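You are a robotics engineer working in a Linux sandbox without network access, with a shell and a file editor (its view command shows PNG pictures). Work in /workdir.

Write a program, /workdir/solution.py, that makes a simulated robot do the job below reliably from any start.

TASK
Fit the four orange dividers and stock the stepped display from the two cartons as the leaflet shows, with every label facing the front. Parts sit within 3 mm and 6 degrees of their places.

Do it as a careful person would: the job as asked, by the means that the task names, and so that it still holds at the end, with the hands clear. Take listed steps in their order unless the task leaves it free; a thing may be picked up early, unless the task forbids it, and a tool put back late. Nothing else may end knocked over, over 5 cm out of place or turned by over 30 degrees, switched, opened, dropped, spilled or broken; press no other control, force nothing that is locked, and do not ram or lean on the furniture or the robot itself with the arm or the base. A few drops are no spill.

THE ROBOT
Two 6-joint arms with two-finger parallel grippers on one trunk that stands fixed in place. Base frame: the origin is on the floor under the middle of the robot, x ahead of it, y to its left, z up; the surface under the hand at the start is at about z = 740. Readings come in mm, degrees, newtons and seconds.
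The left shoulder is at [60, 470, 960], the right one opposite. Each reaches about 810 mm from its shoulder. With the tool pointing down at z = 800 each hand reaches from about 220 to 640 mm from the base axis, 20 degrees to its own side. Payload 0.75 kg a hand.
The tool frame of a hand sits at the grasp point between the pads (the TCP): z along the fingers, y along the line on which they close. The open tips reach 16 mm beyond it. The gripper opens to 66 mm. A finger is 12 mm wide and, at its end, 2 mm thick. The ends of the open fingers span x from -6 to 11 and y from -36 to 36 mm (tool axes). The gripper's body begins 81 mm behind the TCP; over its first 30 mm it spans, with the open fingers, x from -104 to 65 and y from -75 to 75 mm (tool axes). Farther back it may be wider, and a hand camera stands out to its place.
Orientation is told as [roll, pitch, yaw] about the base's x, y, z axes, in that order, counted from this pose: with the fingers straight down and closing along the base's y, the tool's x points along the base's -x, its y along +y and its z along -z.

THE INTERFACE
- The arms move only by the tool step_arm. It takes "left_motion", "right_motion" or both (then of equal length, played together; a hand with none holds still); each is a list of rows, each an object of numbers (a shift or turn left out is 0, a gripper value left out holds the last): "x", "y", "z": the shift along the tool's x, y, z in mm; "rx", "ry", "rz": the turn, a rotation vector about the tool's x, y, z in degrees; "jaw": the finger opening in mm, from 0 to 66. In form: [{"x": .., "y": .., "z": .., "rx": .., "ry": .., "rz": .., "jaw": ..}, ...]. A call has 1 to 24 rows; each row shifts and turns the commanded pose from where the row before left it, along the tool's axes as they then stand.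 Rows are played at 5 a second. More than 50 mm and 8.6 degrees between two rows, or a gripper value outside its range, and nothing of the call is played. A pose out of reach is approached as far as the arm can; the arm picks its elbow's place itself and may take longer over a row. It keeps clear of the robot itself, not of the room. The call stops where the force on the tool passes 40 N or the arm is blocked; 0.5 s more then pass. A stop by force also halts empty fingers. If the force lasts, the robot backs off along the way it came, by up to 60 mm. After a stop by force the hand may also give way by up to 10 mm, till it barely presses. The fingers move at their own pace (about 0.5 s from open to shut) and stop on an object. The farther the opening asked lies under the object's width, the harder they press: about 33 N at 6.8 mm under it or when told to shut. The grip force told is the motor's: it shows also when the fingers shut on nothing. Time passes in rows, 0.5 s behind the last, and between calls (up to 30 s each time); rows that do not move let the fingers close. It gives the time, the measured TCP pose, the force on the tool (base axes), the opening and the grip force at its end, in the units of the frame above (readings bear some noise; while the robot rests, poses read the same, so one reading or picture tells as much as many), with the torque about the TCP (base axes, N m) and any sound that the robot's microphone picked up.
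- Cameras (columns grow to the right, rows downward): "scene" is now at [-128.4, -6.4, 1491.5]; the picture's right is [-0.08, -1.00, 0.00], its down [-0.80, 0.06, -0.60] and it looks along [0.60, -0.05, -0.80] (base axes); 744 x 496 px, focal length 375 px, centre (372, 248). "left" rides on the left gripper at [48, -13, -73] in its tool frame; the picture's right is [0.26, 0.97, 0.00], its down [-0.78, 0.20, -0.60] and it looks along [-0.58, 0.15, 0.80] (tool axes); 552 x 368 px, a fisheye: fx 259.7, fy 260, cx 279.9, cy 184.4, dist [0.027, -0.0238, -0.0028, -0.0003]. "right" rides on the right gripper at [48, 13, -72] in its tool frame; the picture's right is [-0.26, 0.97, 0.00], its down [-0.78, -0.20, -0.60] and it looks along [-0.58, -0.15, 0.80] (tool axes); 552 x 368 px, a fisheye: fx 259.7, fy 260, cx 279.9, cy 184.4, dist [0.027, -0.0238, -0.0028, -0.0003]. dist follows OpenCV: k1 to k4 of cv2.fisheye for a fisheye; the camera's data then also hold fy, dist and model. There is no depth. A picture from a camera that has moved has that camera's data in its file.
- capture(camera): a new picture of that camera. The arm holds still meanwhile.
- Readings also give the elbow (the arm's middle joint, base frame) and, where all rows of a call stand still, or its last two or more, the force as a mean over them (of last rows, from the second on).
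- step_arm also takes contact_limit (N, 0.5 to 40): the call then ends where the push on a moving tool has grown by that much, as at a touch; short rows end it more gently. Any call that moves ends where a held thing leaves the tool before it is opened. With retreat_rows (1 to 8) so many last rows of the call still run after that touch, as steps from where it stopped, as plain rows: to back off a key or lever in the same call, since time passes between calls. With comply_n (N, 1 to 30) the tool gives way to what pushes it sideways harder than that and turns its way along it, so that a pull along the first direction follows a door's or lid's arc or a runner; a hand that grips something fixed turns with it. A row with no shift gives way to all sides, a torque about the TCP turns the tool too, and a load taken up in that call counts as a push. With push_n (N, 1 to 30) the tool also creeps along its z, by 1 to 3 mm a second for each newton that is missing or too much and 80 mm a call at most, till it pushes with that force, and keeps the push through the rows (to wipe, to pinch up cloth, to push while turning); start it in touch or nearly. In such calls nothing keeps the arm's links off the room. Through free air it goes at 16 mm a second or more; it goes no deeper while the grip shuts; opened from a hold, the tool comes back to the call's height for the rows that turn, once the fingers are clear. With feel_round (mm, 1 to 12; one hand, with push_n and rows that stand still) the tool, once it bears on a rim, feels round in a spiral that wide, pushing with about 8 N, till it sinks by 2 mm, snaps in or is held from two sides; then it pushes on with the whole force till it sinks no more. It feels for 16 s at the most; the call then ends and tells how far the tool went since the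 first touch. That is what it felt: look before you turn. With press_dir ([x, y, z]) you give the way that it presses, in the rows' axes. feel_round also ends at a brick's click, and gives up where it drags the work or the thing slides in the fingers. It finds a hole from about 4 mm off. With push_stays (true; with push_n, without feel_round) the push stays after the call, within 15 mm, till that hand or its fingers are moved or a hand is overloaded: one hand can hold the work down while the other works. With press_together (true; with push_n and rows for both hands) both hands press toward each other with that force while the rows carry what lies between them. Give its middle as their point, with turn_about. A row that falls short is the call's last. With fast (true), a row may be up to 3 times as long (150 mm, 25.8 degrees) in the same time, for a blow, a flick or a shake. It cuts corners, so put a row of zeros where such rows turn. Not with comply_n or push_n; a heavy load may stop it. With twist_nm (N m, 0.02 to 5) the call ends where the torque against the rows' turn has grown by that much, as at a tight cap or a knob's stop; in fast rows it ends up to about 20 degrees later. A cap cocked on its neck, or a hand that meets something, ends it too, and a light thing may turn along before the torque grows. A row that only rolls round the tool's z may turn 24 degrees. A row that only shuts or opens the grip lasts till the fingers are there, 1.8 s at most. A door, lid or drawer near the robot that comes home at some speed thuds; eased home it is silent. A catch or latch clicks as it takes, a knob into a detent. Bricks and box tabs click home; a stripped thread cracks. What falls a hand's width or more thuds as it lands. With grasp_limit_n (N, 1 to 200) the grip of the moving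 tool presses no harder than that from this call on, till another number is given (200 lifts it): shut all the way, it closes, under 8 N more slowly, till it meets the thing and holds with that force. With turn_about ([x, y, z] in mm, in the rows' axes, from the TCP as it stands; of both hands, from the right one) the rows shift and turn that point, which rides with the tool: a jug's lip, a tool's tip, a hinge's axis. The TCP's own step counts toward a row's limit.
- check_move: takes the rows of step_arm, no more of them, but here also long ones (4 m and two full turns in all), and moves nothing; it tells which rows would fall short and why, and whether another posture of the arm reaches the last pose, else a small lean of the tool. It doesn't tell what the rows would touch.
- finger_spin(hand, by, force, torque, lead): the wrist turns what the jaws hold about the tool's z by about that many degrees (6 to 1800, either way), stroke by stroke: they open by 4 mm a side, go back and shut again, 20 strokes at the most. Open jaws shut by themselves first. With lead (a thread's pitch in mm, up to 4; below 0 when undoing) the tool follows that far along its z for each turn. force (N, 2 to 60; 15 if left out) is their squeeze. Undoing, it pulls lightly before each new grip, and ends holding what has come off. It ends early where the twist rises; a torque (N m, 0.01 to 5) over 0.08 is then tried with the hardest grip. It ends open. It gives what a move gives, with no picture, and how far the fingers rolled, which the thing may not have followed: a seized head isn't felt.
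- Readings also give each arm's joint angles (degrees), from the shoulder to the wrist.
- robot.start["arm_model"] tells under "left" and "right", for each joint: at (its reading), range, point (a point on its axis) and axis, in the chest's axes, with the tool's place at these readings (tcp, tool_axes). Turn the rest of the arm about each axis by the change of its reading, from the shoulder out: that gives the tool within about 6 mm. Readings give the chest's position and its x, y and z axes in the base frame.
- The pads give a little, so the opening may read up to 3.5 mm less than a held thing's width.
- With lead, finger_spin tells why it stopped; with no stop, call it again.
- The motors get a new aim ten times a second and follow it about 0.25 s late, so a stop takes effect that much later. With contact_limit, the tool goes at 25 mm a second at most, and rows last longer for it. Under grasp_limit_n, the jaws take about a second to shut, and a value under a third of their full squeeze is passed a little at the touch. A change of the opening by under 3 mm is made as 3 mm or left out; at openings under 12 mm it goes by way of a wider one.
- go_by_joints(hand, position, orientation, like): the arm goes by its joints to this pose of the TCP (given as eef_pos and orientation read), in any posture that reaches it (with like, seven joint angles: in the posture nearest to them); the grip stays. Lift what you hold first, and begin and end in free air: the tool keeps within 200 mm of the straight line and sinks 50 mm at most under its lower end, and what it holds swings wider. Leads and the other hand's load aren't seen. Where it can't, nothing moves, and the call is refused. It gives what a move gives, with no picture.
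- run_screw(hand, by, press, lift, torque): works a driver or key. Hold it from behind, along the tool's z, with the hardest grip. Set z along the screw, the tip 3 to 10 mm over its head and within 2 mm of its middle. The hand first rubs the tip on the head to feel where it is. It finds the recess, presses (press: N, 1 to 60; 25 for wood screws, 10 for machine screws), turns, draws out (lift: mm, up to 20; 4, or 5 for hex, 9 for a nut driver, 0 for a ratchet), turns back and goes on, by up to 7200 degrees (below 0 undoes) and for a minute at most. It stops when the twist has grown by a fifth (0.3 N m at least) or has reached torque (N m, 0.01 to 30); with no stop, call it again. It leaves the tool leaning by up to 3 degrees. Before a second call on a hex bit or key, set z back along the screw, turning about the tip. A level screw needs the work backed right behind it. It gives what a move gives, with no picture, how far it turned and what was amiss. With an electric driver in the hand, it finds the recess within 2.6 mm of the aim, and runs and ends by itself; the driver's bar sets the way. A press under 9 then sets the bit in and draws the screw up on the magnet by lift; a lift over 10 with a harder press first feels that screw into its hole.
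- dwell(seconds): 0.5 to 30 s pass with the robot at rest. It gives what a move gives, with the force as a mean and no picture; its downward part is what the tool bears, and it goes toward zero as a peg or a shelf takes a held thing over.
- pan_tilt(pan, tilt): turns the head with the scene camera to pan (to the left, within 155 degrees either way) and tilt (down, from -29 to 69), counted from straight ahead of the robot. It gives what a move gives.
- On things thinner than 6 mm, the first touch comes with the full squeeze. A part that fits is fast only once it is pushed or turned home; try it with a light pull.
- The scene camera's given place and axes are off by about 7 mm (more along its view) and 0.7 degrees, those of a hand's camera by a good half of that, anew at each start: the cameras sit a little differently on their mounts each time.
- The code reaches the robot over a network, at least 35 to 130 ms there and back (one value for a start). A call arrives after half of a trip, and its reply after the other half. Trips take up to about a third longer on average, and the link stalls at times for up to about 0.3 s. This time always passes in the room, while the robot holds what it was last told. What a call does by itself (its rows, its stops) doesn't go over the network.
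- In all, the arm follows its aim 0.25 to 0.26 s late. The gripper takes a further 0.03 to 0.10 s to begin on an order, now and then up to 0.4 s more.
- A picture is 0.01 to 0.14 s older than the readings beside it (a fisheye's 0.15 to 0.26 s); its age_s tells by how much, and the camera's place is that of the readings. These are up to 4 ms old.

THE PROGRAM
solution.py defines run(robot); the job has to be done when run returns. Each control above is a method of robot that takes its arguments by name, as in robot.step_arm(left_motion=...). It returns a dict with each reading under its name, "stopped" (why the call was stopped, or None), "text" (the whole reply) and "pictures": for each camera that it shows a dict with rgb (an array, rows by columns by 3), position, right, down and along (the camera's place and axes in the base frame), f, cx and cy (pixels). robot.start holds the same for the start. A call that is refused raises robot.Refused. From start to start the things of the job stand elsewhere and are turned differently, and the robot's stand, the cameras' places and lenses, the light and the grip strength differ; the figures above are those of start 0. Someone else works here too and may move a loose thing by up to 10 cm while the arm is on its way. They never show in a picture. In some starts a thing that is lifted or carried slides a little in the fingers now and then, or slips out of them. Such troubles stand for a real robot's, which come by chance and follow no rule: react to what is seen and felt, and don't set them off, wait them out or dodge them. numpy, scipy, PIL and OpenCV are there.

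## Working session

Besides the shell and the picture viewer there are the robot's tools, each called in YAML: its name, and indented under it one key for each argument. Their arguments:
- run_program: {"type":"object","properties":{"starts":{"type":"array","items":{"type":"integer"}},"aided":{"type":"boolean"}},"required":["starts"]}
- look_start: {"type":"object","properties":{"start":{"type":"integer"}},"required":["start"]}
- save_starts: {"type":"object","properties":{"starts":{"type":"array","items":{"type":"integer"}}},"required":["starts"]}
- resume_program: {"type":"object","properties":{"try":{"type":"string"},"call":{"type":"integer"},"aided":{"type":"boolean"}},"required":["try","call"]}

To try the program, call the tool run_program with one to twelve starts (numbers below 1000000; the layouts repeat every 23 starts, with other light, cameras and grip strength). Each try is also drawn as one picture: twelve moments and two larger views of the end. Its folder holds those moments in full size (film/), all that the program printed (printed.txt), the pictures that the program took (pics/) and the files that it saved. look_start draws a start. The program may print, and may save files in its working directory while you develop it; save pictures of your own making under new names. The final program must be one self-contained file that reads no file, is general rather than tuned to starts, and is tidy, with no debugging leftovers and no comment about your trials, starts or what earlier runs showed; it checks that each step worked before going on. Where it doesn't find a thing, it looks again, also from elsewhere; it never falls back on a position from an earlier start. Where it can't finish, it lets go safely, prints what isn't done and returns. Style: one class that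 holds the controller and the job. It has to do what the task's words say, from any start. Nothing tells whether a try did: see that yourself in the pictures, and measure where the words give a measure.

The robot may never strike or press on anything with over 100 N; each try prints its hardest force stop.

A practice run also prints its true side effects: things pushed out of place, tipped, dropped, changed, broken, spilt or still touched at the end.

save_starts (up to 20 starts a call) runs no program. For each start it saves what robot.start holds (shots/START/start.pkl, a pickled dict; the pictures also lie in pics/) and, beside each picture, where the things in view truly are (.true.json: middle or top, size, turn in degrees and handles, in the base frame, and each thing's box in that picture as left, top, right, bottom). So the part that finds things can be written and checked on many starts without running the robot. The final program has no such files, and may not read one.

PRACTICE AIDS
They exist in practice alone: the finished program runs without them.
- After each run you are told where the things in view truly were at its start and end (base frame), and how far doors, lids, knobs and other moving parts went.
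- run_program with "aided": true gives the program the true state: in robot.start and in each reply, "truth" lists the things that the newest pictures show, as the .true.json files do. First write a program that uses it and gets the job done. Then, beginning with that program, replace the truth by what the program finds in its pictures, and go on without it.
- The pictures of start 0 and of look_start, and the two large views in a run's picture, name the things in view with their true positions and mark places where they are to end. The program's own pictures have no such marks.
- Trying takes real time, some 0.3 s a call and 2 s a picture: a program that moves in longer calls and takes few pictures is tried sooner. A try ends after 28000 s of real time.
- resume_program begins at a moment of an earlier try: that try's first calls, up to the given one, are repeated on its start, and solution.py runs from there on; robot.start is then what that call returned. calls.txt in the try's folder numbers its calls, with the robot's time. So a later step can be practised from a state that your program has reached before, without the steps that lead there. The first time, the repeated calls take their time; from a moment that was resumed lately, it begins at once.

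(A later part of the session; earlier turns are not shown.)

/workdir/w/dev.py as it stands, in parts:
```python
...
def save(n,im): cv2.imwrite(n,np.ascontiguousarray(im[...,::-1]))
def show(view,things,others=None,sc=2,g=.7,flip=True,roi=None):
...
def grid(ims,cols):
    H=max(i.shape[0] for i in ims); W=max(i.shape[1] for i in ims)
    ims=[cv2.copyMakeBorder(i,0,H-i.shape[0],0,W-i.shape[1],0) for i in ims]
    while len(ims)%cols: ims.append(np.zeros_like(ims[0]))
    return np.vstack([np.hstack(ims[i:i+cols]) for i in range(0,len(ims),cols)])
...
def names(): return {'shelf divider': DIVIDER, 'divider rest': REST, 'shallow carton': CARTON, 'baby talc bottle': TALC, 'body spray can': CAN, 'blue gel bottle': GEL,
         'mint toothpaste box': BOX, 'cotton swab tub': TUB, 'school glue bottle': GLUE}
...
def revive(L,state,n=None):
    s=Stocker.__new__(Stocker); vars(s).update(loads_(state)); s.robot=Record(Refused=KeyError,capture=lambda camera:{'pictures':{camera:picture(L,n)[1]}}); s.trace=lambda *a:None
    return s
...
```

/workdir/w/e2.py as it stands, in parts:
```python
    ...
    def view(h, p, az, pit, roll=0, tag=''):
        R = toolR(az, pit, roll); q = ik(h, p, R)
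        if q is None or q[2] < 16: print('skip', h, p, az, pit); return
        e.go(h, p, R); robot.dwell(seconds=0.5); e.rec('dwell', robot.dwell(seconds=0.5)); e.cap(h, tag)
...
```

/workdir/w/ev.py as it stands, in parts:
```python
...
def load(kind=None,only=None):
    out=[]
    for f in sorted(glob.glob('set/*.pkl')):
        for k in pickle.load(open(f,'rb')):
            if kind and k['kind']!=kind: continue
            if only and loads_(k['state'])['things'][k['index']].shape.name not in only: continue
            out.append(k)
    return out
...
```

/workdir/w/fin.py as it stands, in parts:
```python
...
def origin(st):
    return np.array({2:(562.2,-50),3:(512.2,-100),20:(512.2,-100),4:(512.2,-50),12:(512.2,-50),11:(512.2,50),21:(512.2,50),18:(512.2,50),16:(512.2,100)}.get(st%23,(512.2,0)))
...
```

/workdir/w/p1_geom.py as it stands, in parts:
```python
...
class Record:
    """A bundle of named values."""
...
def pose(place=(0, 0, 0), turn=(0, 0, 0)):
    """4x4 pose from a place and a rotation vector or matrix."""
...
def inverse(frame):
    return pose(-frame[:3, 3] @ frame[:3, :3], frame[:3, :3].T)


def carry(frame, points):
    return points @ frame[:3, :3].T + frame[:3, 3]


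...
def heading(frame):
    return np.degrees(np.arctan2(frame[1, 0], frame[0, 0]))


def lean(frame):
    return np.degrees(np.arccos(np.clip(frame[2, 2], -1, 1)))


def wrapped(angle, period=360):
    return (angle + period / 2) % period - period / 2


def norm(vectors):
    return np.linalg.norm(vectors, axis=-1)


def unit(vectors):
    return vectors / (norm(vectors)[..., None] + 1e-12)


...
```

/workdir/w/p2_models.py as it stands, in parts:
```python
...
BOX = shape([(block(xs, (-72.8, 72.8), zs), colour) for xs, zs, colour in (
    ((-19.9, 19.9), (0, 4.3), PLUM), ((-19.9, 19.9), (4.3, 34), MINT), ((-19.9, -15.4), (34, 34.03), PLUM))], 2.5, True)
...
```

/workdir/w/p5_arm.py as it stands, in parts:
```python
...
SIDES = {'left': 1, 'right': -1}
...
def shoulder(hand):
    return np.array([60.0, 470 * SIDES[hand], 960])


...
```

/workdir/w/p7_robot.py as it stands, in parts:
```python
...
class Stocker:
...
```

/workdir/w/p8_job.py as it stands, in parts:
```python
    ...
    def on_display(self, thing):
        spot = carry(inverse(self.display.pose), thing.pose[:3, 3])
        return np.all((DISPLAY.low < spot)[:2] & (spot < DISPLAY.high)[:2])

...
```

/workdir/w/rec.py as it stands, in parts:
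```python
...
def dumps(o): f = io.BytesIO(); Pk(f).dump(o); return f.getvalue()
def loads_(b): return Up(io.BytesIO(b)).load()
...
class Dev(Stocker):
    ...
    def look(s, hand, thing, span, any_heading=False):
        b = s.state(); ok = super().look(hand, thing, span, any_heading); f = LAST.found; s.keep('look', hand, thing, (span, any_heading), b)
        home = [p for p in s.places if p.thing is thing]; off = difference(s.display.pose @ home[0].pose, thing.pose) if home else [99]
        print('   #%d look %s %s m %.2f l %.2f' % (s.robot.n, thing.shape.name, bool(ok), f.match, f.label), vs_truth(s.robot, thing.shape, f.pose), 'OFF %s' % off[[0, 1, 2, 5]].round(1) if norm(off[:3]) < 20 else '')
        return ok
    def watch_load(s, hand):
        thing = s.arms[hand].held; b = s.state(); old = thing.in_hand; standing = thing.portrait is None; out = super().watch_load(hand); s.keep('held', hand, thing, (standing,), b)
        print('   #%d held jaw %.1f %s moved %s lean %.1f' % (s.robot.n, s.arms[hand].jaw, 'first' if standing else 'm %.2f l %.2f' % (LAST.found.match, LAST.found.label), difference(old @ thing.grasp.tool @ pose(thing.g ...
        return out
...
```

```bash
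cd /workdir; sed -n 372,505p runs/023_start25/trace.txt | cut -c1-170
```

```text
#1005 leg toothpaste left pitch 28 az -96 [-4.4  0.  36. ] to [611.  74. 748.] True 3.4 t 2311
   #1007 look toothpaste True m 0.76 l 0.96 true-est [2.4 0.1 3. ] yaw 0.3 tilt 0 z0 740 
     reach [-0.4 -0.3 -0.2]
   #1011 held jaw 42.3 first moved [-0.  -1.3  0.   0.2  0.   0.2] lean 0.2 true-est [ 2.8 -0.4  3.2] yaw 0.6 tilt 0 z0 740
   #1015 held jaw 40.9 m 0.55 l 0.94 moved [ 0.8 -0.   1.6 -3.2 -0.2  1.4] lean 4.0 true-est [ 0.3 -0.5  4.1] yaw 0.2 tilt 5 z0 796
     hop [-0.6 -0.4  3.3] [ 0.3 -0.1 -0.4]
     hop [-5.1 -0.2 -8.5] [-0.2  1.1  0.1]
     hop [ 0.1  0.7 -2.4] [ 0.2 -0.2  0. ]
     hop [-0.5 -1.   1.3] [-0.2 -0.  -0.2]
   #1022 held jaw 40.9 m 0.65 l 0.95 moved [-0.1 -0.2 -0.9 -0.4 -0.4  0.9] lean 1.8 true-est [ 0.8 -0.6  4.5] yaw 0.6 tilt 2 z0 753
     hop [-1.5 -0.5  0.9] [-0.1  0.2 -0.3]
     hop [1.4 0.2 2.8] [-0.2  0.  -0.1]
     hop [0.7 2.6 1.2] [0.3 0.3 0.2]
     hop [-0.3 -0.6  0.9] [ 0.3  0.2 -0.1]
   #1027 held jaw 40.9 m 0.67 l 0.95 moved [ 0.  -0.1 -0.4 -0.9 -0.8  0.6] lean 3.4 true-est [ 1.  -0.9  3.9] yaw -0.1 tilt 3 z0 753
     hop [-0.7 -0.4  1.9] [ 0.3  0.2 -0. ]
   #1032 look toothpaste True m 0.83 l 0.95 true-est [-0.2 -1.2  4.2] yaw -0.3 tilt 0 z0 752 OFF [ 0.9  1.1 -0.6 -0.6]
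#1032 leg toothpaste left pitch 28 az -96 [-4.4  0.  36. ] to [611.  74. 748.] True 5.0 t 2353
   #1035 look toothpaste True m 0.75 l 0.95 true-est [-0.3 -0.5  4.4] yaw -0.4 tilt 0 z0 752 OFF [ 1.   0.4 -0.8 -0.6]
     reach [-1.3  0.6  0.8]
   #1039 held jaw 42.0 first moved [-0.  -0.8 -0.  -0.8 -0.   0.5] lean 0.9 true-est [ 0.7 -0.5  4.4] yaw -0.3 tilt 1 z0 752
     hop [-1.   2.2 -0.3] [ 0.2  0.2 -0.2]
     hop [0.5 2.4 1.1] [ 0.  -0.2  0.5]
     hop [ 1.4 -0.3  1.3] [-0.2 -0.1  0. ]
     hop [ 0.6  0.7 -0.1] [0.3 0.3 0.2]
   #1045 held jaw 40.9 m 0.66 l 0.98 moved [ 0.4 -0.8  0.9 -2.5 -0.6  1.2] lean 3.1 true-est [ 0.9 -0.3  5.7] yaw 0.4 tilt 4 z0 753
     hop [-0.7  1.   2.4] [0.3 0.3 0.2]
     hop [-1.4  0.1  0.4] [-0.1 -0.  -0.2]
     hop [ 1.4 -0.8  3.2] [-0.  -0.2  0.2]
     hop [-1.5 -0.3 -2.7] [ 0.1  0.2 -0.1]
     hop [ 1.2 -1.5  2.2] [-0.2 -0.6 -0. ]
   #1051 held jaw 40.9 m 0.69 l 0.98 moved [ 0.1  0.   0.1 -0.5 -0.1  0.3] lean 1.9 true-est [ 1.  -0.5  5. ] yaw 0.3 tilt 2 z0 753
     hop [ 0.7 -1.4  2.5] [-0.2 -0.5 -0.1]
     hop [-3.3  1.2 -4.8] [ 0.6  0.7 -0.3]
     hop [-0.1 -0.1 -1.1] [-0.1  0.1 -0. ]
   #1055 held jaw 40.9 m 0.68 l 0.98 moved [-0.   0.4 -0.3  0.1  0.1  0.1] lean 2.3 true-est [-0.  -0.5  5. ] yaw 0.5 tilt 2 z0 756
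     hop [-0.4 -0.3 -1.4] [-0.1  0.1 -0. ]
   #1059 look toothpaste True m 0.83 l 0.95 true-est [ 0.3 -0.5  4.2] yaw 0.2 tilt 0 z0 752 OFF [ 0.4  0.4 -0.6 -0.2]
   #1061 look toothpaste True m 0.67 l 0.96 true-est [-1.3 -1.5  4. ] yaw 0.4 tilt 0 z0 744 
#1061 leg toothpaste left pitch 24 az -150 [ 0.  0. 28.] to [280.   0. 737.] False 4.5 t 2396
   #1064 look toothpaste True m 0.75 l 0.95 true-est [ 0.2 -0.9  4. ] yaw 0.3 tilt 0 z0 744 
     reach [ 1.7  2.1 -0.5]
     reach [ 1.   0.4 -0. ]
   #1069 held jaw 38.9 first moved [ 0.  -0.2  0.1  0.5  0.   0. ] lean 0.6 true-est [ 0.5 -1.8  4.1] yaw 0.5 tilt 0 z0 744
   #1073 held jaw 38.9 m 0.52 l 0.83 moved [ 0.8 -0.1  1.2  0.4  0.2 -0.1] lean 2.8 true-est [ 1.7 -1.8  1.7] yaw -0.1 tilt 2 z0 781
     hop [-0.2  0.5 -0.8] [-0.1  0.1 -0.2]
   #1077 held jaw 38.9 m 0.66 l 0.89 moved [ 0.3 -0.   0.9 -0.5 -0.8  0.1] lean 0.9 true-est [ 2.8 -1.1  2.4] yaw -0.2 tilt 1 z0 740
     hop [-0.1  1.1  1. ] [-0.1  0.1 -0.2]
#1079 leg toothpaste left pitch 28 az -96 [-4.4  0.  36. ] to [611.  74. 782.] True 2.3 t 2424
   #1081 look toothpaste True m 0.79 l 0.96 true-est [3.1 0.3 3. ] yaw -0.2 tilt 0 z0 740 
     reach [-0.5 -1.   0.5]
   #1085 held jaw 42.3 first moved [ 0.  -1.3  0.1  1.2  0.  -0.3] lean 1.3 true-est [ 2.9 -0.4  3. ] yaw 0.1 tilt 0 z0 740
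   #1088 held jaw 41.2 m 0.57 l 0.94 moved [ 0.5  0.4  1.6 -2.5 -0.1  0.8] lean 1.0 true-est [1.  0.4 4.8] yaw 0.6 tilt 3 z0 826
     hop [-1.3 -0.4  1.6] [-0.1  0.2  0.1]
     hop [-1.  -0.4 -3. ] [ 0.   0.2 -0. ]
     hop [-2.5  1.   0.4] [ 0.4  0.4 -0.4]
     hop [-0.1 -0.8  2.3] [ 0.1 -0.1  0.1]
   #1095 held jaw 41.2 m 0.55 l 0.95 moved [-0.  -0.2 -0.7 -0.1 -0.5  0.1] lean 0.4 true-est [ 1.2 -0.3  4.6] yaw 0.2 tilt 2 z0 785
     hop [ 0.5 -1.   1.9] [-0.  -0.2  0. ]
     hop [0.6 0.4 2.2] [-0.2 -0.  -0.1]
     hop [1.2 0.4 0.7] [-0.1 -0.1  0.3]
     hop [0.2 0.9 0.7] [-0.1 -0.2 -0.1]
   #1100 held jaw 40.9 m 0.61 l 0.95 moved [ 0.2 -0.4  0.2 -2.7 -0.7  1.3] lean 2.9 true-est [0.1 0.9 4.7] yaw 0.3 tilt 3 z0 786
     hop [-1.5  1.2  2.2] [-0.1 -0.2 -0.1]
     hop [-2.   1.6  2.6] [0.6 0.  0. ]
   #1103 held jaw 40.0 m 0.52 l 0.91 moved [ 0.1 -0.7  0.2 -0.6  0.9  0.1] lean 2.8 true-est [ 0.9 -0.2  4.8] yaw 0.0 tilt 5 z0 785
     hop [-1.7  1.   1.9] [0.6 0.  0. ]
     hop [1.3 0.1 2.3] [ 0.2 -0.2  0.1]
     hop [-2.  -2.4  0.4] [-0.6  0.3 -0.5]
     hop [-0.1  0.   2.8] [ 0.1 -0.1  0. ]
     hop [-0.6  0.2 -7.4] [0.2 0.3 0.1]
   #1109 held jaw 40.3 m 0.51 l 0.91 moved [-0.1 -0.4 -0.3  0.  -0.2  0.3] lean 3.2 true-est [1.2 0.7 5.4] yaw 0.6 tilt 5 z0 799
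     hop [ -1.5   0.9 -11. ] [0.3 0.5 0.2]
     hop [ 0.2 -1.6  2.3] [-0.2 -0.1 -0.2]
     hop [-0.5 -0.   3. ] [ 0.  -0.2 -0.1]
     hop [-0.3  0.  -4.6] [0.2 0.4 0.3]
     hop [ 0.1 -0.3  0.5] [-0.2 -0.2 -0.2]
   #1115 held jaw 40.6 m 0.57 l 0.91 moved [-0.1  1.  -1.3  1.3 -0.1 -0.4] lean 1.0 true-est [1.2 0.2 4.7] yaw 0.3 tilt 3 z0 788
     hop [ 0.2 -0.7 -1. ] [-0.2 -0.2 -0.2]
   #1119 look toothpaste True m 0.82 l 0.95 true-est [ 0.1 -0.4  3.8] yaw 0.1 tilt 0 z0 785 OFF [ 1.7  1.2 -0.5 -0.1]
#1119 leg toothpaste left pitch 28 az -96 [-4.4  0.  36. ] to [611.  74. 782.] True 2.8 t 2483
   #1122 look toothpaste True m 0.81 l 0.95 true-est [0.1 0.2 4.1] yaw 0.1 tilt 0 z0 785 OFF [ 1.7  0.7 -0.8 -0. ]
     reach [-0.4 -0.5  0.4]
   #1126 held jaw 40.9 first moved [-0.  -0.4 -0.  -0.  -0.   0.3] lean 0.3 true-est [ 0.9 -0.8  6.3] yaw -1.6 tilt 6 z0 785
     hop [-2.5  0.6 -1. ] [ 0.3  0.4 -0. ]
     hop [ 1.2 -0.2  1.9] [-0.3 -0.2 -0.1]
     hop [ 0.8  2.3 -0. ] [0.3 0.2 0.4]
     hop [0.1 0.  1.3] [ 0. -0.  0.]
   #1132 held jaw 40.6 m 0.42 l 0.98 moved [-0.1 -0.1 -0.3 -0.3 -0.2  0.2] lean 0.2 true-est [ 1.8 -1.5  6. ] yaw -1.8 tilt 6 z0 786
     hop [ 0.  -0.4  2.1] [-0.1 -0.1  0.1]
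     hop [-0.9 -0.6  2. ] [-0.1  0.1 -0.2]
     hop [-0.1 -0.1 -0.9] [ 0.2 -0.  -0.2]
   #1136 held jaw 40.6 m 0.43 l 0.98 moved [ 0.2  0.1  0.  -0.3 -0.5  0.2] lean 0.7 true-est [ 1.6 -1.3  6.1] yaw -2.0 tilt 6 z0 788
     hop [-0.3  0.  -0.1] [ 0.2 -0.  -0.2]
   #1141 look toothpaste True m 0.86 l 0.95 true-est [ 0.1 -0.7  3.8] yaw -0.2 tilt 0 z0 785 OFF [ 2.6 -0.4 -0.5 -1.8]
#1141 leg toothpaste left pitch 28 az -95 [-4.4  0.  36. ] to [610.  74. 782.] True 3.6 t 2517
   #1144 look toothpaste True m 0.80 l 0.95 true-est [ 0.2 -0.   4.2] yaw -0.2 tilt 0 z0 785 OFF [ 2.5 -1.1 -0.8 -1.7]
     reach [-0.4 -0.9  0.1]
   #1148 held jaw 40.6 first moved [-0.  -0.7 -0.   0.1 -0.   0.5] lean 0.1 true-est [ 2.1 -0.1  9.6] yaw -0.7 tilt 6 z0 788
     hop [-1.1  1.7 -3.2] [0.  0.5 0. ]
     hop [2.1 2.3 3.9] [ 0.2 -0.1  0.2]
     hop [ 1.5 -1.3  4.1] [-0.4 -0.4  0.3]
     hop [ 0.9 -1.1  0.6] [-0.1 -0.1 -0. ]
   #1154 held jaw 40.6 m 0.58 l 0.97 moved [ 0.1  0.1  0.1 -0.1 -0.1  0. ] lean 0.1 true-est [ 1.5 -0.4  9.8] yaw -1.6 tilt 6 z0 790
     hop [ 0.8 -1.1  0.7] [-0.1 -0.1  0. ]
     hop [-2.5 -0.5  0. ] [ 0.   0.3 -0.5]
     hop [ 0.9  0.4 -2.2] [ 0.4 -0.1  0.2]
     hop [ 0.1 -1.2  3.5] [-0.1 -0.1 -0.2]
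     hop [-0.7 -0.4  1.6] [-0.1  0.2  0.1]
   #1160 held jaw 40.6 m 0.59 l 0.96 moved [-0.1 -0.2  0.  -0.3 -0.2  0.2] lean 0.6 true-est [ 1.4 -0.3  9.6] yaw -1.5 tilt 6 z0 789
     hop [-0.6 -0.   1.7] [-0.1  0.2  0.1]
   #1165 look toothpaste True m 0.83 l 0.95 true-est [-0.1 -0.7  3.8] yaw -0.5 tilt 0 z0 785 OFF [ 2.8  0.6 -0.5 -0.5]
#1165 leg toothpaste left pitch 28 az -95 [-4.4  0.  36. ] to [609.  74. 782.] True 3.1 t 2556
   #1168 look toothpaste True m 0.77 l 0.95 true-est [-0.1  0.2  4.2] yaw -0.5 tilt 0 z0 785 OFF [ 2.9 -0.3 -0.9 -0.5]
     reach [-0.7 -0.5  0.4]
   #1172 held jaw 40.0 first moved [-0.  -0.6 -0.  -0.1 -0.   0.2] lean 0.3 true-est [ 1.5 -0.8  7.6] yaw -1.3 tilt 7 z0 786
     hop [ 1.5 -0.2  2.9] [-0.1 -0.2  0. ]
     hop [-1.4  0.7  2.9] [0.2 0.7 0.1]
     hop [-0.   0.   1.3] [-0.2 -0.1  0.1]
   #1177 held jaw 40.0 m 0.39 l 0.91 moved [-0.1 -0.1 -0.1 -0.3 -0.1  0.1] lean 0.2 true-est [ 1.7 -0.8  6.9] yaw -0.8 tilt 7 z0 787
     hop [-0.2  0.2  0.9] [-0.2 -0.1  0.1]
   #1182 look toothpaste True m 0.83 l 0.95 true-est [-0.5 -1.   3.9] yaw -0.3 tilt 0 z0 785 OFF [ 2.2 -0.1 -0.5 -0.7]
#1182 leg toothpaste left pitch 28 az -95 [-4.4  0.  36. ] to [608.  74. 782.] True 2.9 t 2583
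   #1185 look toothpaste True m 0.80 l 0.95 true-est [-0.5 -0.2  4.2] yaw -0.2 tilt 0 z0 785 OFF [ 2.3 -1.  -0.8 -0.7]
     reach [-0.  -0.9  1.1]
   #1189 held jaw 41.8 first moved [-0.1 -1.1 -0.  -0.3 -0.   0.8] lean 0.7 true-est [ 1.8 -0.1  5.2] yaw 0.3 tilt 2 z0 785
     hop [0.1 0.8 2.9] [0.3 0.  0.1]
     hop [-1.4  0.5 -4.3] [-0.   0.4  0.1]
     hop [1.8 1.1 1.4] [ 0.1 -0.2  0.2]
     hop [-0.1  1.1 -0.5] [ 0.1  0.1 -0. ]
   #1195 held jaw 41.2 m 0.52 l 0.97 moved [ 0.  -0.3 -0.3 -1.  -0.1  0.5] lean 1.2 true-est [ 1.  -0.2  4.7] yaw 0.9 tilt 3 z0 787
     hop [-0.2  0.9  0.2] [ 0.1  0.1 -0. ]
   #1200 look toothpaste True m 0.67 l 0.95 true-est [-0.7 -0.6  3.8] yaw 0.3 tilt 0 z0 785 OFF [-1.6 -0.5 -0.4  1.8]
   #1204 look tub True m 0.74 l 0.76 true-est [-0.4  0.6  6.5] yaw 0.9 tilt 0 z0 744 
```

```bash
cd /workdir/w; export OMP_NUM_THREADS=1 OPENBLAS_NUM_THREADS=1; cat dev.py; cat > t.py <<'E'
from dev import *
for d in sorted(glob.glob('../runs/02[23]*')):
    L=pickle.load(open(d+'/log.pkl','rb')); a=L['log'][0][2].get('truth'); b=L['log'][-1][2].get('truth')
    print(d[-11:],[ (t['yaw']) for t in a if 'can' in t['name']],[ (t['yaw']) for t in b if 'can' in t['name']])
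print([t for t in a if 'can' in t['name']][0])
E
python3 t.py
```

```text
import sys, pickle, glob, json, os, time
exec(compile(''.join(open(_f).read() for _f in sorted(glob.glob(os.path.dirname(os.path.abspath(__file__))+'/p[1-8]_*.py'))),'/workdir/solution.py','exec'))
np.set_printoptions(suppress=True, precision=2, linewidth=170)
def loadpic(f):
    f=f[:-4] if f.endswith('.png') else f
    d=json.load(open(f+'.json')); d['rgb']=cv2.imread(f+'.png')[:,:,::-1].copy(); return d
def save(n,im): cv2.imwrite(n,np.ascontiguousarray(im[...,::-1]))
def show(view,things,others=None,sc=2,g=.7,flip=True,roi=None):
    im=np.clip(view.image/np.percentile(view.image[...,1],97)*.9,0,1)**g*255
    im=cv2.resize(im.astype(np.uint8),None,fx=sc,fy=sc,interpolation=cv2.INTER_CUBIC)
    for t in things:
        m=outline(view,t,[o for o in (things if others is None else others) if o is not t]); px=project(view,carry(t.pose,t.shape.edge[m.index]))
        if not len(px): continue
        off,ok=find_edges(view,px,m,2)
        for u,k in zip(px,ok): cv2.circle(im,tuple((((u+.5)*sc-.5)*16).round().astype(int).tolist()),12,(0,255,0) if k else (255,0,0),-1,cv2.LINE_AA,4)
    if roi is not None: im=im[int(roi[1]*sc):int(roi[3]*sc),int(roi[0]*sc):int(roi[2]*sc)]
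    return np.ascontiguousarray(im[::-1,::-1]) if flip and view.dist is not None else im
def grid(ims,cols):
    H=max(i.shape[0] for i in ims); W=max(i.shape[1] for i in ims)
    ims=[cv2.copyMakeBorder(i,0,H-i.shape[0],0,W-i.shape[1],0) for i in ims]
    while len(ims)%cols: ims.append(np.zeros_like(ims[0]))
    return np.vstack([np.hstack(ims[i:i+cols]) for i in range(0,len(ims),cols)])
def edge_ids(form):
    """for each edge sample: the two corner indices (global) and the share between them"""
    out=np.zeros((len(form.edge),3)); base=0
    for k,(c,_) in enumerate(form.parts):
        for i in np.flatnonzero(form.owner==k):
            d=c-form.edge[i]; u=unit(form.along[i]); t=d@u; on=norm(d-t[:,None]*u)<1e-4
            a=np.flatnonzero(on&(t<0)); b=np.flatnonzero(on&(t>0)); a=a[t[a].argmax()]; b=b[t[b].argmin()]
            out[i]=base+a,base+b,-t[a]/(t[b]-t[a])
        base+=len(c)
    return out[:,0].astype(int),out[:,1].astype(int),out[:,2]
def param_rates(make,p,form):
    """d(edge sample)/d(param): (n,3,k)"""
    a,b,t=edge_ids(form); C=form.corners; out=[]
    for k in range(len(p)):
        q=np.array(p,float); q[k]+=.01; D=(np.vstack([x[0] for x in make(q)])-C)/.01; out.append(D[a]*(1-t[:,None])+D[b]*t[:,None])
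    return np.stack(out,-1)
def ori2R(o): return Rotation.from_euler('xyz', o, degrees=True).as_matrix() @ np.diag([-1.,1,-1])
def read_pose(rep,h): return pose(rep[h+'_eef_pos'],ori2R(rep[h+'_orientation']))
def truth_pose(t): return pose((*t['centre'][:2],t['foot_top_z'][0]),(0,0,t['yaw']+90))
def T_(shape,p,**k): return Record(shape=shape,pose=p,guess=p,**k)
class Fake:
    Refused=KeyError
    def __init__(s,start): s.start=start
def restore(run):
    L=pickle.load(open(glob.glob(f'../runs/{run}*/log.pkl')[0],'rb')); s=Stocker(Fake(L['log'][0][2]))
    for f in glob.glob(f'../runs/{run}*/recal.pkl'): L.update(pickle.load(open(f,'rb')))
    s.errors,s.sightings,s.display_guess=L['errors'],L['sightings'],L['guess']; s.display.pose=L['display']
    def snap(n):
        s.note([r for k,_,r in L['log'][:n] if k!='capture'][-1]); s.robot.capture=lambda camera:L['log'][n][2]
        c=L['log'][n][1]['camera']
        return make_view(L['log'][n][2]['pictures'][c]) if c=='scene' else s.snap(c)
    L['caps']=[n for n,(k,a,_) in enumerate(L['log']) if k=='capture']
    return s,L,snap

def wire(im,view,T,parts,sc,col=(255,0,0)):
    for c in parts:
        f=shape([(c,BLACK)],1.5); px=project(view,carry(T,f.edge))
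        for u in px: cv2.circle(im,tuple((((u+.5)*sc-.5)*16).round().astype(int).tolist()),8,col,-1,cv2.LINE_AA,4)
    return im

def names(): return {'shelf divider': DIVIDER, 'divider rest': REST, 'shallow carton': CARTON, 'baby talc bottle': TALC, 'body spray can': CAN, 'blue gel bottle': GEL,
         'mint toothpaste box': BOX, 'cotton swab tub': TUB, 'school glue bottle': GLUE}
def things_of(tr): return [T_(names()[t['name']],truth_pose(t),name=t['name']) for t in tr if t['name'] in names()]
def upright(view,centre,size,px=420,g=.8):
    """pinhole crop looking at centre, z up"""
    eye=view.pose[:3,3]; f=unit(centre-eye); r=unit(np.cross(f,Z)); d=np.cross(f,r); a=np.linspace(-size/2,size/2,px)
    P=centre+a[None,:,None]*r+a[:,None,None]*d; im=lookup(view.image,project(view,P),cv2.INTER_CUBIC)
    return (np.clip(im/np.percentile(view.image[...,1],97)*.9,0,1)**g*255).astype(np.uint8)
def with_cartons(th):
    th=[t for t in th if t.name!='shallow carton']
    for n,rel in(('blue gel bottle',pose((0,-45,4),(0,0,70))),('baby talc bottle',pose((80,45,4),(0,0,35)))):
        t=[t for t in th if t.name==n][0]; th.append(T_(CARTON,t.pose@inverse(rel),name='shallow carton',home=False))
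    return th
_src=open(os.path.dirname(os.path.abspath(__file__))+'/rec.py').read()
exec(_src[:_src.index('class Rec:')])
def runlog(run):
    L=pickle.load(open(glob.glob(f'/workdir/runs/{run}*/log.pkl')[0],'rb'))
    return L
def picture(L,n):
    k,a,rep=L['log'][n-L.get('base',0)]; p=dict(rep['pictures'][a['camera']])
    if p['rgb'].ndim<3: p['rgb']=cv2.imdecode(p['rgb'],1)
    return a['camera'],p
def revive(L,state,n=None):
    s=Stocker.__new__(Stocker); vars(s).update(loads_(state)); s.robot=Record(Refused=KeyError,capture=lambda camera:{'pictures':{camera:picture(L,n)[1]}}); s.trace=lambda *a:None
    return s
def aims_of(L):
    """per step_arm call: hand, commanded joints per row, read joints after"""
    log=L['log']; out=[]
    if L.get('base'): st=loads_(L['states'][min(L['states'])]); aim={h:st['arms'][h].aim for h in SIDES}
    else: aim={h:read_pose(log[0][2],h) for h in SIDES}
    for n,(k,a,rep) in enumerate(log):
        if k!='step_arm': continue
        for h in SIDES:
            if h+'_motion' in a:
                P=[]
                for r in a[h+'_motion']: aim[h]=aim[h]@pose([r.get(c,0) for c in 'xyz'],[r.get(c,0) for c in('rx','ry','rz')]); P.append(aim[h])
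                out.append(Record(n=n+L.get('base',0),hand=h,cmd=joints_for(h,np.array(P)),q=np.array(rep[h+'_joint angles'])[[0,1,3,4,5,6]],read=joints_for(h,read_pose(rep,h)),jaw=rep[h+'_grip_width'],stopped=rep['stopped'],force=np.array(rep[h+'_wrist_force']),time=rep['time'],text=rep['text']))
    return out
022_start23 [-21.0, -126.0] [-21.0, -126.0]
022_start28 [-4.0, -109.0] [-88.0, -91.0]
022_start30 [-44.0, -149.0] [-89.0, -88.0]
022_start34 [-23.0, -128.0] [-91.0, -89.0]
022_start35 [-40.0, -145.0] [-90.0, -89.0]
022_start37 [-39.0, -144.0] [-89.0, -88.0]
022_start41 [-31.0, -136.0] [-90.0, -90.0]
022_start44 [-57.0, -162.0] [-90.0, -90.0]
023_start25 [-62.0, -167.0] [-90.0, -88.0]
023_start29 [-54.0, -159.0] [-88.0, -89.0]
023_start31 [-50.0, -155.0] [-90.0, -89.0]
023_start33 [-31.0, -136.0] [-88.0, -90.0]
023_start36 [-25.0, -130.0] [-91.0, -89.0]
023_start38 [-49.0, -154.0] [-88.0, -88.0]
023_start40 [-17.0, -122.0] [-90.0, -92.0]
023_start42 [-49.0, -154.0] [-88.0, -88.0]
{'name': 'body spray can', 'centre': [676.0, -371.0, 808.0], 'size': [49.0, 49.0, 128.0], 'yaw': -49.0, 'tilt': 0, 'foot_top_z': [744.0, 872.0]}
```

```bash
cd /workdir/w; export OMP_NUM_THREADS=1 OPENBLAS_NUM_THREADS=1; ls ../shots | tr '\n' ' '; cat > t.py <<'E'
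from dev import *
for st in range(23):
    fs=glob.glob('../shots/%d/pics/*scene.true.json'%st)
    if not fs: continue
    tr=json.load(open(fs[0])); tr=tr if isinstance(tr,list) else tr.get('things',tr)
    out=[]
    for t in tr:
        if 'can' in t['name']:
            c=np.array(t['centre']); f=pose(c,(0,0,t['yaw']+90))
            out.append((c[:2].astype(int).tolist(),t['yaw'],[int(np.degrees(np.arccos(f[:3,0]@unit((c-shoulder(h))*[1,1,0])))) for h in SIDES]))
    print(st,out)
E
python3 t.py
```

```text
0 1 10 11 12 13 14 15 16 17 18 19 2 20 21 22 23 24 3 4 46 5 6 7 8 9 0 [([630, -338], -21.0, [123, 55]), ([644, -427], -126.0, [20, 40])]
1 [([769, -332], -21.0, [117, 57]), ([783, -421], -126.0, [14, 39])]
2 [([675, -457], -62.0, [84, 26]), ([627, -533], -167.0, [16, 70])]
3 [([652, -447], -24.0, [123, 63]), ([661, -537], -129.0, [20, 32])]
4 [([605, -384], -21.0, [126, 60]), ([618, -473], -126.0, [23, 35])]
5 [([704, -293], -4.0, [135, 70]), ([743, -374], -109.0, [32, 27])]
6 [([750, -391], -54.0, [87, 29]), ([713, -473], -159.0, [13, 68])]
7 [([634, -344], -44.0, [100, 33]), ([613, -432], -149.0, [0, 62])]
8 [([712, -392], -50.0, [92, 33]), ([682, -476], -155.0, [8, 64])]
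9 [([617, -372], -46.0, [100, 34]), ([593, -459], -151.0, [0, 62])]
10 [([571, -310], -31.0, [115, 41]), ([569, -400], -136.0, [13, 53])]
11 [([702, -295], -23.0, [116, 51]), ([713, -385], -128.0, [14, 45])]
12 [([611, -382], -40.0, [107, 40]), ([596, -471], -145.0, [5, 54])]
13 [([693, -329], -25.0, [116, 52]), ([700, -419], -130.0, [14, 44])]
14 [([727, -384], -39.0, [103, 43]), ([714, -473], -144.0, [1, 53])]
15 [([657, -344], -49.0, [94, 29]), ([627, -429], -154.0, [6, 68])]
16 [([639, -255], -37.0, [104, 32]), ([628, -344], -142.0, [3, 64])]
17 [([681, -302], -17.0, [124, 57]), ([702, -390], -122.0, [21, 39])]
18 [([643, -304], -31.0, [112, 43]), ([641, -394], -136.0, [10, 53])]
19 [([676, -371], -49.0, [94, 31]), ([647, -457], -154.0, [6, 65])]
20 [([663, -432], -23.0, [123, 63]), ([673, -522], -128.0, [20, 33])]
21 [([681, -361], -57.0, [86, 23]), ([640, -442], -162.0, [14, 74])]
22 [([641, -370], -49.0, [96, 31]), ([611, -455], -154.0, [4, 65])]
```

```bash
cd /workdir/w; cat evh.py; cat mkset.py; cat mock.py; grep -h "leg toothpaste" ../runs/02[0-3]*/trace.txt | grep True | awk '{print $4,$6,$9,$10,$11}' | sort | uniq -c
```

```text
# sequential replay of held pictures: evh.py names [verbose]
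from ev import *
def seqs(only):
    out=[]
    for k in load('held',only):
        if k['args'][0]: out.append([k])
        elif out and out[-1][0]['index']==k['index'] and out[-1][0]['run']==k['run']: out[-1].append(k)
    return out
def go(seq,drawn=None):
    keep=None; res=[]; ims=[]
    for k in seq:
        s=Stocker.__new__(Stocker); vars(s).update(loads_(k['state'])); p=dict(k['pic']); p['rgb']=cv2.imdecode(p['rgb'],1)
        s.robot=Record(capture=lambda camera:{'pictures':{camera:p}}); t=s.things[k['index']]; got=Record(found=Record(match=0,label=0)); a=dev.locate_held
        if not hasattr(t.grasp,'contact'): t.grasp.contact=14*Z if t.shape is DIVIDER else carry(inverse(t.grasp.tool),t.grasp.spot)
        if keep: t.portrait,t.camera,t.in_hand=keep
        else: t.portrait=None
        def g(view,*x): got.view=view; got.found=a(view,*x); return got.found
        dev.locate_held=g; t0=time.time(); s.watch_load(k['hand']); dev.locate_held=a
        moved=difference(keep[2],t.in_hand) if keep else np.zeros(6); keep=t.portrait,t.camera,t.in_hand
        P=t.pose; mid=carry(P,Z*t.shape.high[2]/2); c=[x for x in k['truth'] or [] if names().get(x['name']) is t.shape]
        if not c: continue
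        x=min(c,key=lambda x:norm(x['centre']-mid)); start=int(k['run'].split('start')[1]); shelf=bool(s.on_display(t))
        if shelf: D=pose((512.2,Y0[start],740))@inverse(s.display.pose); P=D@P; mid=carry(D,mid)
        res.append(dict(start=start,n=k['n'],name=t.shape.name,first=k is seq[0],shelf=shelf,m=got.found.match,l=got.found.label,lean=lean(P),tilt=x['tilt'],dt=time.time()-t0,moved=moved,
            err=np.r_[x['centre']-mid,wrapped(x['yaw']+90-heading(P),180 if t.shape is CAN else t.shape.period)]))
        if drawn and (start,k['n']) in drawn[0] and k is not seq[0]:
            from see import draw
            ims.append(draw(s,t,got,240/drawn[1],drawn[1],'%d %d m%.2f l%.2f'%(start,k['n'],got.found.match,got.found.label)))
    return ims if drawn else res
if __name__=='__main__':
    if sys.argv[1]=='draw':
        want=eval(sys.argv[2]); ims=[i for q in seqs(None) if any((int(k['run'].split('start')[1]),k['n']) in want for k in q) for i in go(q,(want,int(sys.argv[3])))]; save('a.png',grid(ims,min(3,len(ims)))); sys.exit()
    with mp.Pool(2) as P: R=[Record(**r) for q in P.map(go,seqs(sys.argv[1].split(',') if sys.argv[1]!='all' else None),2) for r in q]
    for name in sorted({r.name for r in R}):
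        G=[r for r in R if r.name==name and r.shelf and not r.first]; bad=[r for r in G if abs(r.lean-r.tilt)>1.5 or norm(r.err[:2])>1.9 or abs(r.err[3])>3]
        good=[r for r in G if r not in bad]; E=np.array([r.err for r in good])
        print('%-10s n %3d bad %2d mean %s sd %s m10/50 %s l10/50 %s t %.1f'%(name,len(G),len(bad),E.mean(0).round(1),E.std(0).round(2),np.percentile([r.m for r in good],[10,50]),np.percentile([r.l for r in good],[10,50]),np.mean([r.dt for r in G])))
        for r in bad[:int(sys.argv[2])]: print('      (%d,%d) m%.2f l%.2f %s lean %.1f/%d moved %s'%(r.start,r.n,r.m,r.l,r.err.round(1),r.lean,r.tilt,r.moved.round(1)))
# collects the looks of runs into set/<run>.pkl : state, picture, truth
from dev import *
os.makedirs('set',exist_ok=True)
for run in sys.argv[1:]:
    L=runlog(run); b=L.get('base',0); out=[]
    for k in L['looks']:
        rep=L['log'][k['n']-b][2]; cam,p=L['log'][k['n']-b][1]['camera'],None
        st=loads_(k['state']); st['sightings']=[]
        out.append(dict(run=run,n=k['n'],kind=k['kind'],hand=k['hand'],index=k['index'],args=k['args'],state=dumps(st),pic=rep['pictures'][cam],truth=rep.get('truth')))
    pickle.dump(out,open('set/%s.pkl'%run,'wb')); print(run,len(out))
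# runs the job's logic on an ideal robot with ideal sight: mock.py "layouts"
from dry import *
import dev, dry
class Bot:
    class Refused(Exception): pass
    def __init__(s,start): s.start=start; s.cmd={h:read_pose(start,h) for h in SIDES}; s.jaw={h:66. for h in SIDES}; s.n=0; s.rng=np.random.default_rng(0); s.want=None
    def reply(s):
        out=dict(stopped=None,text='')
        for h in SIDES:
            q=joints_for(h,s.cmd[h]); tq=loads(chain(h,q)); T=chain(h,q+sag(tq)-drag(tq)*s.job.arms[h].way+s.rng.normal(0,.06,6))[-1]
            out.update({h+'_eef_pos':T[:3,3],h+'_orientation':Rotation.from_matrix(T[:3,:3]*[-1,1,-1]).as_euler('xyz',degrees=True),h+'_grip_width':s.jaw[h],h+'_joint angles':[0]*7,h+'_wrist_force':[0,0,0]})
        return out
    def step_arm(s,**k):
        s.n+=1
        for h in SIDES:
            for r in k.get(h+'_motion',[]):
                assert np.all(np.isfinite(list(r.values())))
                s.cmd[h]=s.cmd[h]@pose([r.get(c,0) for c in 'xyz'],[r.get(c,0) for c in('rx','ry','rz')])
                if 'jaw' in r: s.jaw[h]=r['jaw'] or (s.want.width-1.5 if 'grasp_limit_n' in k else 0)
        return s.reply()
class Ideal(Stocker):
    def trace(s,tag,*a):
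        if tag=='leg': l=a[0]; g=l.grasp.tool; s.out.append('%s:%s%d%s'%(l.thing.shape.name[:3],l.hand[0],np.degrees(np.arccos(np.clip(-(l.thing.pose@g)[2,2],-1,1))).round(),'' if l.last else '>'))
    def look(s,hand,thing,span,any_heading=False):  thing.known=True; thing.pose=s.stances(thing)[0]; return Record(label=1,match=1)
    def watch_load(s,hand): t=s.arms[hand].held; t.pose=s.tool(hand)@t.in_hand; t.portrait=t.shape
    def survey(s,close=True):
        for t in s.all:
            if t not in s.things: s.things.append(t)
    def pick(s,hand,thing,grasp): s.robot.want=grasp; return super().pick(hand,thing,grasp)
def ideal(n):
    w=world(n); r=Bot(w.robot.start); s=r.job=Ideal(r); s.display.pose=w.display.pose; s.things=w.things; s.all=list(w.things); s.out=[]; s.list_places(); return s
def play(s,n=''):
    t0=time.time(); s.work()
    for h in SIDES: s.let_go(h)
    print(n,' '.join(s.out),'| open',[p.shape.name for p in s.open_places()],'calls',s.robot.n,'%.0fs'%(time.time()-t0),flush=True)
if __name__=='__main__':
    for n in eval(sys.argv[1]): play(ideal(n),n)
     33 left 14 [-4.4 0. 36.
     23 left 18 [-4.4 0. 36.
      1 left 24 [ 0. 0.
     14 left 28 [-4.4 0. 36.
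```

```bash
cd /workdir/w; export OMP_NUM_THREADS=1 OPENBLAS_NUM_THREADS=1; ls -la set; cat ev.py | head -40; grep -h -A0 "held jaw 4[0-3].* first" ../runs/02[0-3]*/trace.txt | awk '{for(i=1;i<=NF;i++) if($i=="tilt") print $(i+1)}' | sort -n | uniq -c
```

```text
total 435128
drwxr-xr-x 2 agent agent     4096 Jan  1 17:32 .
drwxr-xr-x 6 agent agent     4096 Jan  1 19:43 ..
-rw-r--r-- 1 agent agent 59053300 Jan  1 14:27 017_start16.pkl
-rw-r--r-- 1 agent agent 76458665 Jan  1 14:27 017_start22.pkl
-rw-r--r-- 1 agent agent 64511336 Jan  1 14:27 017_start3.pkl
-rw-r--r-- 1 agent agent 65549735 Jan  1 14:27 017_start7.pkl
-rw-r--r-- 1 agent agent 39387375 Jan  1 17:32 020_start24.pkl
-rw-r--r-- 1 agent agent 44765977 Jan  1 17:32 020_start27.pkl
-rw-r--r-- 1 agent agent 47514759 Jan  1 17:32 020_start32.pkl
-rw-r--r-- 1 agent agent 48271044 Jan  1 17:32 020_start43.pkl
# usage: ev.py KIND NAMES [runs] -> replays looks, writes ev_<tag>.pkl, prints a summary
from dev import *
import dev, multiprocessing as mp
Y0={3:-100,7:0,16:100,22:0,24:0,27:-50,32:0,43:-100}
def one(k,drawit=False):
    s=Stocker.__new__(Stocker); vars(s).update(loads_(k['state'])); p=dict(k['pic']); p['rgb']=cv2.imdecode(p['rgb'],1)
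    s.robot=Record(capture=lambda camera:{'pictures':{camera:p}}); s.trace=lambda *a:None
    t=s.things[k['index']]; got=Record(before=t.pose,known=t.known); a,b=dev.locate,dev.locate_held
    def w(f):
        def g(view,*x,**y): got.view=view; got.found=f(view,*x,**y); return got.found
        return g
    dev.locate,dev.locate_held=w(a),w(b); t0=time.time()
    try: ok=s.look(k['hand'],t,*k['args']) if k['kind']=='look' else s.watch_load(k['hand'],*k['args'])
    finally: dev.locate,dev.locate_held=a,b
    f=got.found; P=f.pose if k['kind']=='look' and not ok else t.pose; mid=carry(P,Z*t.shape.high[2]/2)
    c=[x for x in k['truth'] or [] if names().get(x['name']) is t.shape]; r=Record(run=k['run'],n=k['n'],name=t.shape.name,ok=bool(ok),m=f.match,l=getattr(f,'label',0),dt=time.time()-t0,shelf=bool(s.on_display(t)),known=t.known,hand=k['hand'],args=k['args'],lean=lean(P),err=None)
    if c:
        x=min(c,key=lambda x:norm(x['centre']-mid)); start=int(k['run'].split('start')[1]); r.tilt=x['tilt']
        if r.shelf: D=pose((512.2,Y0[start],740))@inverse(s.display.pose); P=D@P; mid=carry(D,mid)
        r.err=np.r_[x['centre']-mid,wrapped(x['yaw']+90-heading(P),180 if t.shape is CAN else t.shape.period)]
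    if drawit:
        from see import draw
        return draw(s,t,got,240/drawit,drawit,'%s %d m%.2f l%.2f'%(k['run'][9:],k['n'],r.m,r.l))
    return vars(r)
def load(kind=None,only=None):
    out=[]
    for f in sorted(glob.glob('set/*.pkl')):
        for k in pickle.load(open(f,'rb')):
            if kind and k['kind']!=kind: continue
            if only and loads_(k['state'])['things'][k['index']].shape.name not in only: continue
            out.append(k)
    return out
if __name__=='__main__':
    if sys.argv[1]=='draw':
        want=eval(sys.argv[2]); ims=[one(k,int(sys.argv[3])) for k in load() if (int(k['run'].split('start')[1]),k['n']) in want]; save('a.png',grid(ims,min(3,len(ims)))); sys.exit()
    K=load(sys.argv[1],sys.argv[2].split(',') if sys.argv[2]!='all' else None)
    with mp.Pool(2) as P: R=[Record(**r) for r in P.map(one,K,4)]
    pickle.dump([vars(r) for r in R],open('ev.pkl','wb'))
    for name in sorted({r.name for r in R}):
        for shelf in (False,True):
    105 0
      9 1
      3 2
      1 3
      1 4
      4 6
      1 7
```

```bash
cd /workdir/w; export OMP_NUM_THREADS=1 OPENBLAS_NUM_THREADS=1; cat > bx.py <<'E'
# box sequences of runs, with other spreads in the first fit
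from dev import *
import dev, multiprocessing as mp
from fin import origin
def collect():
    out=[]
    for d in sorted(glob.glob('../runs/02[23]*')):
        L=pickle.load(open(d+'/log.pkl','rb')); b=L.get('base',0)
        for k in L['looks']:
            if k['kind']!='held': continue
            st=loads_(k['state'])
            if st['things'][k['index']].shape is not BOX: continue
            st['sightings']=[]; rep=L['log'][k['n']-b][2]
            e=dict(start=int(d.split('start')[1]),n=k['n'],hand=k['hand'],index=k['index'],state=dumps(st),pic=rep['pictures'][k['hand']],truth=rep.get('truth'))
            if k['args'][0]: out.append([e])
            else: out[-1].append(e)
    pickle.dump(out,open('bx.pkl','wb'))
if not os.path.exists('bx.pkl'): collect()
FH=dev.fit_held
def go(a):
    seq,spreads=a; keep=None; res=[]
    for k in seq:
        s=Stocker.__new__(Stocker); vars(s).update(loads_(k['state'])); p=dict(k['pic']); p['rgb']=cv2.imdecode(p['rgb'],1)
        s.robot=Record(Refused=KeyError,capture=lambda camera:{'pictures':{camera:p}}); t=s.things[k['index']]
        if keep: t.portrait,t.camera,t.in_hand=keep; dev.fit_held=FH
        else: t.portrait=None; dev.fit_held=lambda v,f,st,g,sc,sp,re: FH(v,f,st,g,sc,spreads,re)
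        s.watch_load(k['hand']); keep=t.portrait,t.camera,t.in_hand
        P=t.pose; mid=carry(P,Z*17); c=[x for x in k['truth'] or [] if names().get(x['name']) is BOX]
        if not c or not s.on_display(t): continue
        D=pose((*origin(k['start']),740))@inverse(s.display.pose); P=D@P; mid=carry(D,mid); x=min(c,key=lambda x:norm(x['centre']-mid))
        res.append(np.r_[k['start'],k['n'],k is seq[0],k is seq[-1],x['centre']-mid,wrapped(x['yaw']+90-heading(P)),lean(P),x['tilt']])
    return res
if __name__=='__main__':
    S=pickle.load(open('bx.pkl','rb'))
    for sp in eval(sys.argv[1]):
        with mp.Pool(2) as P: R=np.array([r for q in P.map(go,[(q,sp) for q in S],2) for r in q])
        for name,G in (('first',R[R[:,2]>0]),('last',R[R[:,3]>0])):
            E=np.c_[G[:,4:8],G[:,8]-G[:,9]]; print(sp,name,len(G),'mean',E.mean(0).round(1),'sd',E.std(0).round(2),'max',abs(E).max(0).round(1))
        print(R[(R[:,2]>0)&(R[:,9]>2)][:,[0,1,4,5,6,7,8,9]].round(1))
E
python3 bx.py "[(0.1,0.5,0.1,1,0.05,1),(0.1,1,1,4,0.05,2),(0.1,1.5,2,6,0.3,2)]"
```

```text
(0.1, 0.5, 0.1, 1, 0.05, 1) first 27 mean [ 1.1  0.7  2.  -0.2 -0.3] sd [0.8  0.47 1.28 0.51 2.24] max [2.8 1.3 7.  1.7 6.7]
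(0.1, 0.5, 0.1, 1, 0.05, 1) last 57 mean [ 0.6  0.6  2.  -0.1 -0.7] sd [1.01 1.17 0.99 0.46 1.57] max [3.5 2.4 6.9 2.1 6.8]
[[  37.   527.     0.1    1.     2.4    0.1    2.1    3. ]
 [  25.  1126.     1.5   -0.     3.7   -1.7    0.3    6. ]
 [  25.  1148.     2.7    0.7    7.    -0.7    0.1    6. ]
 [  25.  1172.     2.1   -0.     4.9   -1.4    0.3    7. ]
 [  29.   565.     0.3    1.3    1.9    0.1    2.2    4. ]]
(0.1, 1, 1, 4, 0.05, 2) first 27 mean [1.3 0.7 1.8 0.  0.7] sd [0.92 0.49 1.28 0.3  1.71] max [3.5 1.3 7.  0.6 4.5]
(0.1, 1, 1, 4, 0.05, 2) last 57 mean [ 0.8  0.6  1.9  0.  -0.1] sd [1.   1.19 0.96 0.3  1.06] max [3.6 2.4 6.9 0.7 3. ]
[[  37.   527.     1.2    1.     1.2    0.1    1.2    3. ]
 [  25.  1126.     0.8   -0.     3.2   -0.     5.7    6. ]
 [  25.  1148.     2.     0.7    7.     0.4    4.4    6. ]
 [  25.  1172.     2.4   -0.     4.6   -0.2    2.5    7. ]
 [  29.   565.     0.     1.3    1.6    0.1    3.6    4. ]]
(0.1, 1.5, 2, 6, 0.3, 2) first 27 mean [1.3 0.7 1.9 0.1 0.7] sd [0.93 0.51 1.25 0.3  1.62] max [3.5 1.4 7.1 0.7 4.1]
(0.1, 1.5, 2, 6, 0.3, 2) last 57 mean [ 0.8  0.7  2.   0.1 -0.1] sd [1.09 1.24 0.96 0.29 1.18] max [3.6 2.6 7.  0.7 4.4]
[[  37.   527.     1.3    1.1    1.1    0.2    1.1    3. ]
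 [  25.  1126.     0.8    0.     3.     0.     5.8    6. ]
 [  25.  1148.     1.9    0.7    7.1    0.5    4.8    6. ]
 [  25.  1172.     2.3   -0.     4.2   -0.2    2.9    7. ]
 [  29.   565.     0.     1.4    1.6    0.3    3.8    4. ]]
```

```bash
cd /workdir/w; export OMP_NUM_THREADS=1 OPENBLAS_NUM_THREADS=1; cat > t.py <<'E'
from dev import *
import dev
from fin import origin
ims=[]
for d in sorted(glob.glob('../runs/02[23]*')):
    L=pickle.load(open(d+'/log.pkl','rb')); st0=int(d.split('start')[1])
    ks=[k for k in L['looks'] if k['kind']=='look' and loads_(k['state'])['things'][k['index']].shape is BOX]
    if not ks: continue
    k=ks[-1]; s=revive(L,k['state'],k['n']); up=s.things[k['index']]; up.pose=k['after']
    low=[t for t in s.things if t.shape is BOX and t is not up][0]; was=low.pose
    got=Record(); a=dev.locate
    def g(view,*x): got.view=view; got.f=a(view,*x); return got.f
    dev.locate=g; ok=s.look(k['hand'],low,7); dev.locate=a
    D=pose((*origin(st0),740))@inverse(s.display.pose); tr=[t for t in L['log'][-1][2]['truth'] if 'tooth' in t['name']]
    x=min(tr,key=lambda t:t['centre'][2]); P=D@got.f.pose
    print(st0,k['n'],bool(ok),'m %.2f l %.2f'%(got.f.match,got.f.label),'true-est',(x['centre']-carry(P,Z*17)).round(1),round(wrapped(x['yaw']+90-heading(P)),1),'true-old',(x['centre']-carry(D@was,Z*17)).round(1),'sd',np.sqrt(np.diag(got.f.doubt))[:2].round(2),'eye',carry(inverse(low.pose),got.view.pose[:3,3]).round())
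    if len(ims)<2: ims.append(show(got.view,[got.f],[got.f,up,s.display],sc=1.4))
save('a.png',grid(ims,2))
E
python3 t.py
```

```text
28 717 True m 0.91 l 0.89 true-est [-0.3  0.1  1.7] -0.1 true-old [0.1 0.1 1.6] sd [0.19 0.13] eye [-106.  -24.  153.]
30 677 True m 0.90 l 0.88 true-est [-0.5 -0.2  1.8] -0.1 true-old [ 0.1 -0.2  1.7] sd [0.2  0.14] eye [-105.  -24.  151.]
34 754 True m 0.81 l 0.85 true-est [-0.   0.3  1.7] 0.1 true-old [0.1 0.2 1.5] sd [0.23 0.15] eye [-114.  -24.  153.]
35 690 True m 0.80 l 0.86 true-est [0.1 0.4 1.8] 0.4 true-old [0.4 0.2 1.7] sd [0.21 0.15] eye [-100.  -17.  153.]
37 807 True m 0.89 l 0.87 true-est [-0.4 -0.2  1.9] 0.3 true-old [-0.1 -0.3  1.7] sd [0.21 0.15] eye [-102.  -26.  154.]
41 656 True m 0.85 l 0.88 true-est [0.3 0.6 1.8] -0.4 true-old [1.2 0.6 1.6] sd [0.21 0.14] eye [-110.  -21.  148.]
44 666 True m 0.91 l 0.89 true-est [0.1 0.  1.7] 0.2 true-old [ 0.6 -0.   1.5] sd [0.2  0.14] eye [-111.  -23.  155.]
25 1388 False m 0.75 l 0.84 true-est [0.6 0.  1.7] -0.2 true-old [ 1.9 -1.7  1.6] sd [0.27 0.19] eye [-130.   15.  168.]
29 772 True m 0.82 l 0.88 true-est [0.  0.5 1.9] 0.3 true-old [ 0.3 -0.5  1.7] sd [0.22 0.14] eye [-114.  -21.  152.]
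31 647 True m 0.82 l 0.89 true-est [0.2 0.2 1.8] -0.1 true-old [0.6 0.1 1.7] sd [0.21 0.14] eye [-109.  -26.  148.]
33 853 True m 0.83 l 0.86 true-est [-0.1 -0.2  1.7] -0.0 true-old [ 0.9 -0.4  1.6] sd [0.2  0.14] eye [-102.  -23.  150.]
36 678 True m 0.91 l 0.90 true-est [0.6 0.1 1.8] 0.4 true-old [1.2 0.1 1.6] sd [0.21 0.14] eye [-114.  -23.  154.]
38 651 True m 0.90 l 0.89 true-est [0.5 0.8 1.8] -0.3 true-old [0.9 0.6 1.6] sd [0.2  0.13] eye [-110.  -24.  148.]
40 542 True m 0.81 l 0.87 true-est [ 0.1 -0.2  1.7] -0.3 true-old [ 0.4 -0.1  1.5] sd [0.21 0.14] eye [-109.  -25.  149.]
42 682 True m 0.88 l 0.88 true-est [0.5 0.  1.8] -0.4 true-old [0.8 0.1 1.6] sd [0.21 0.14] eye [-111.  -24.  152.]
```

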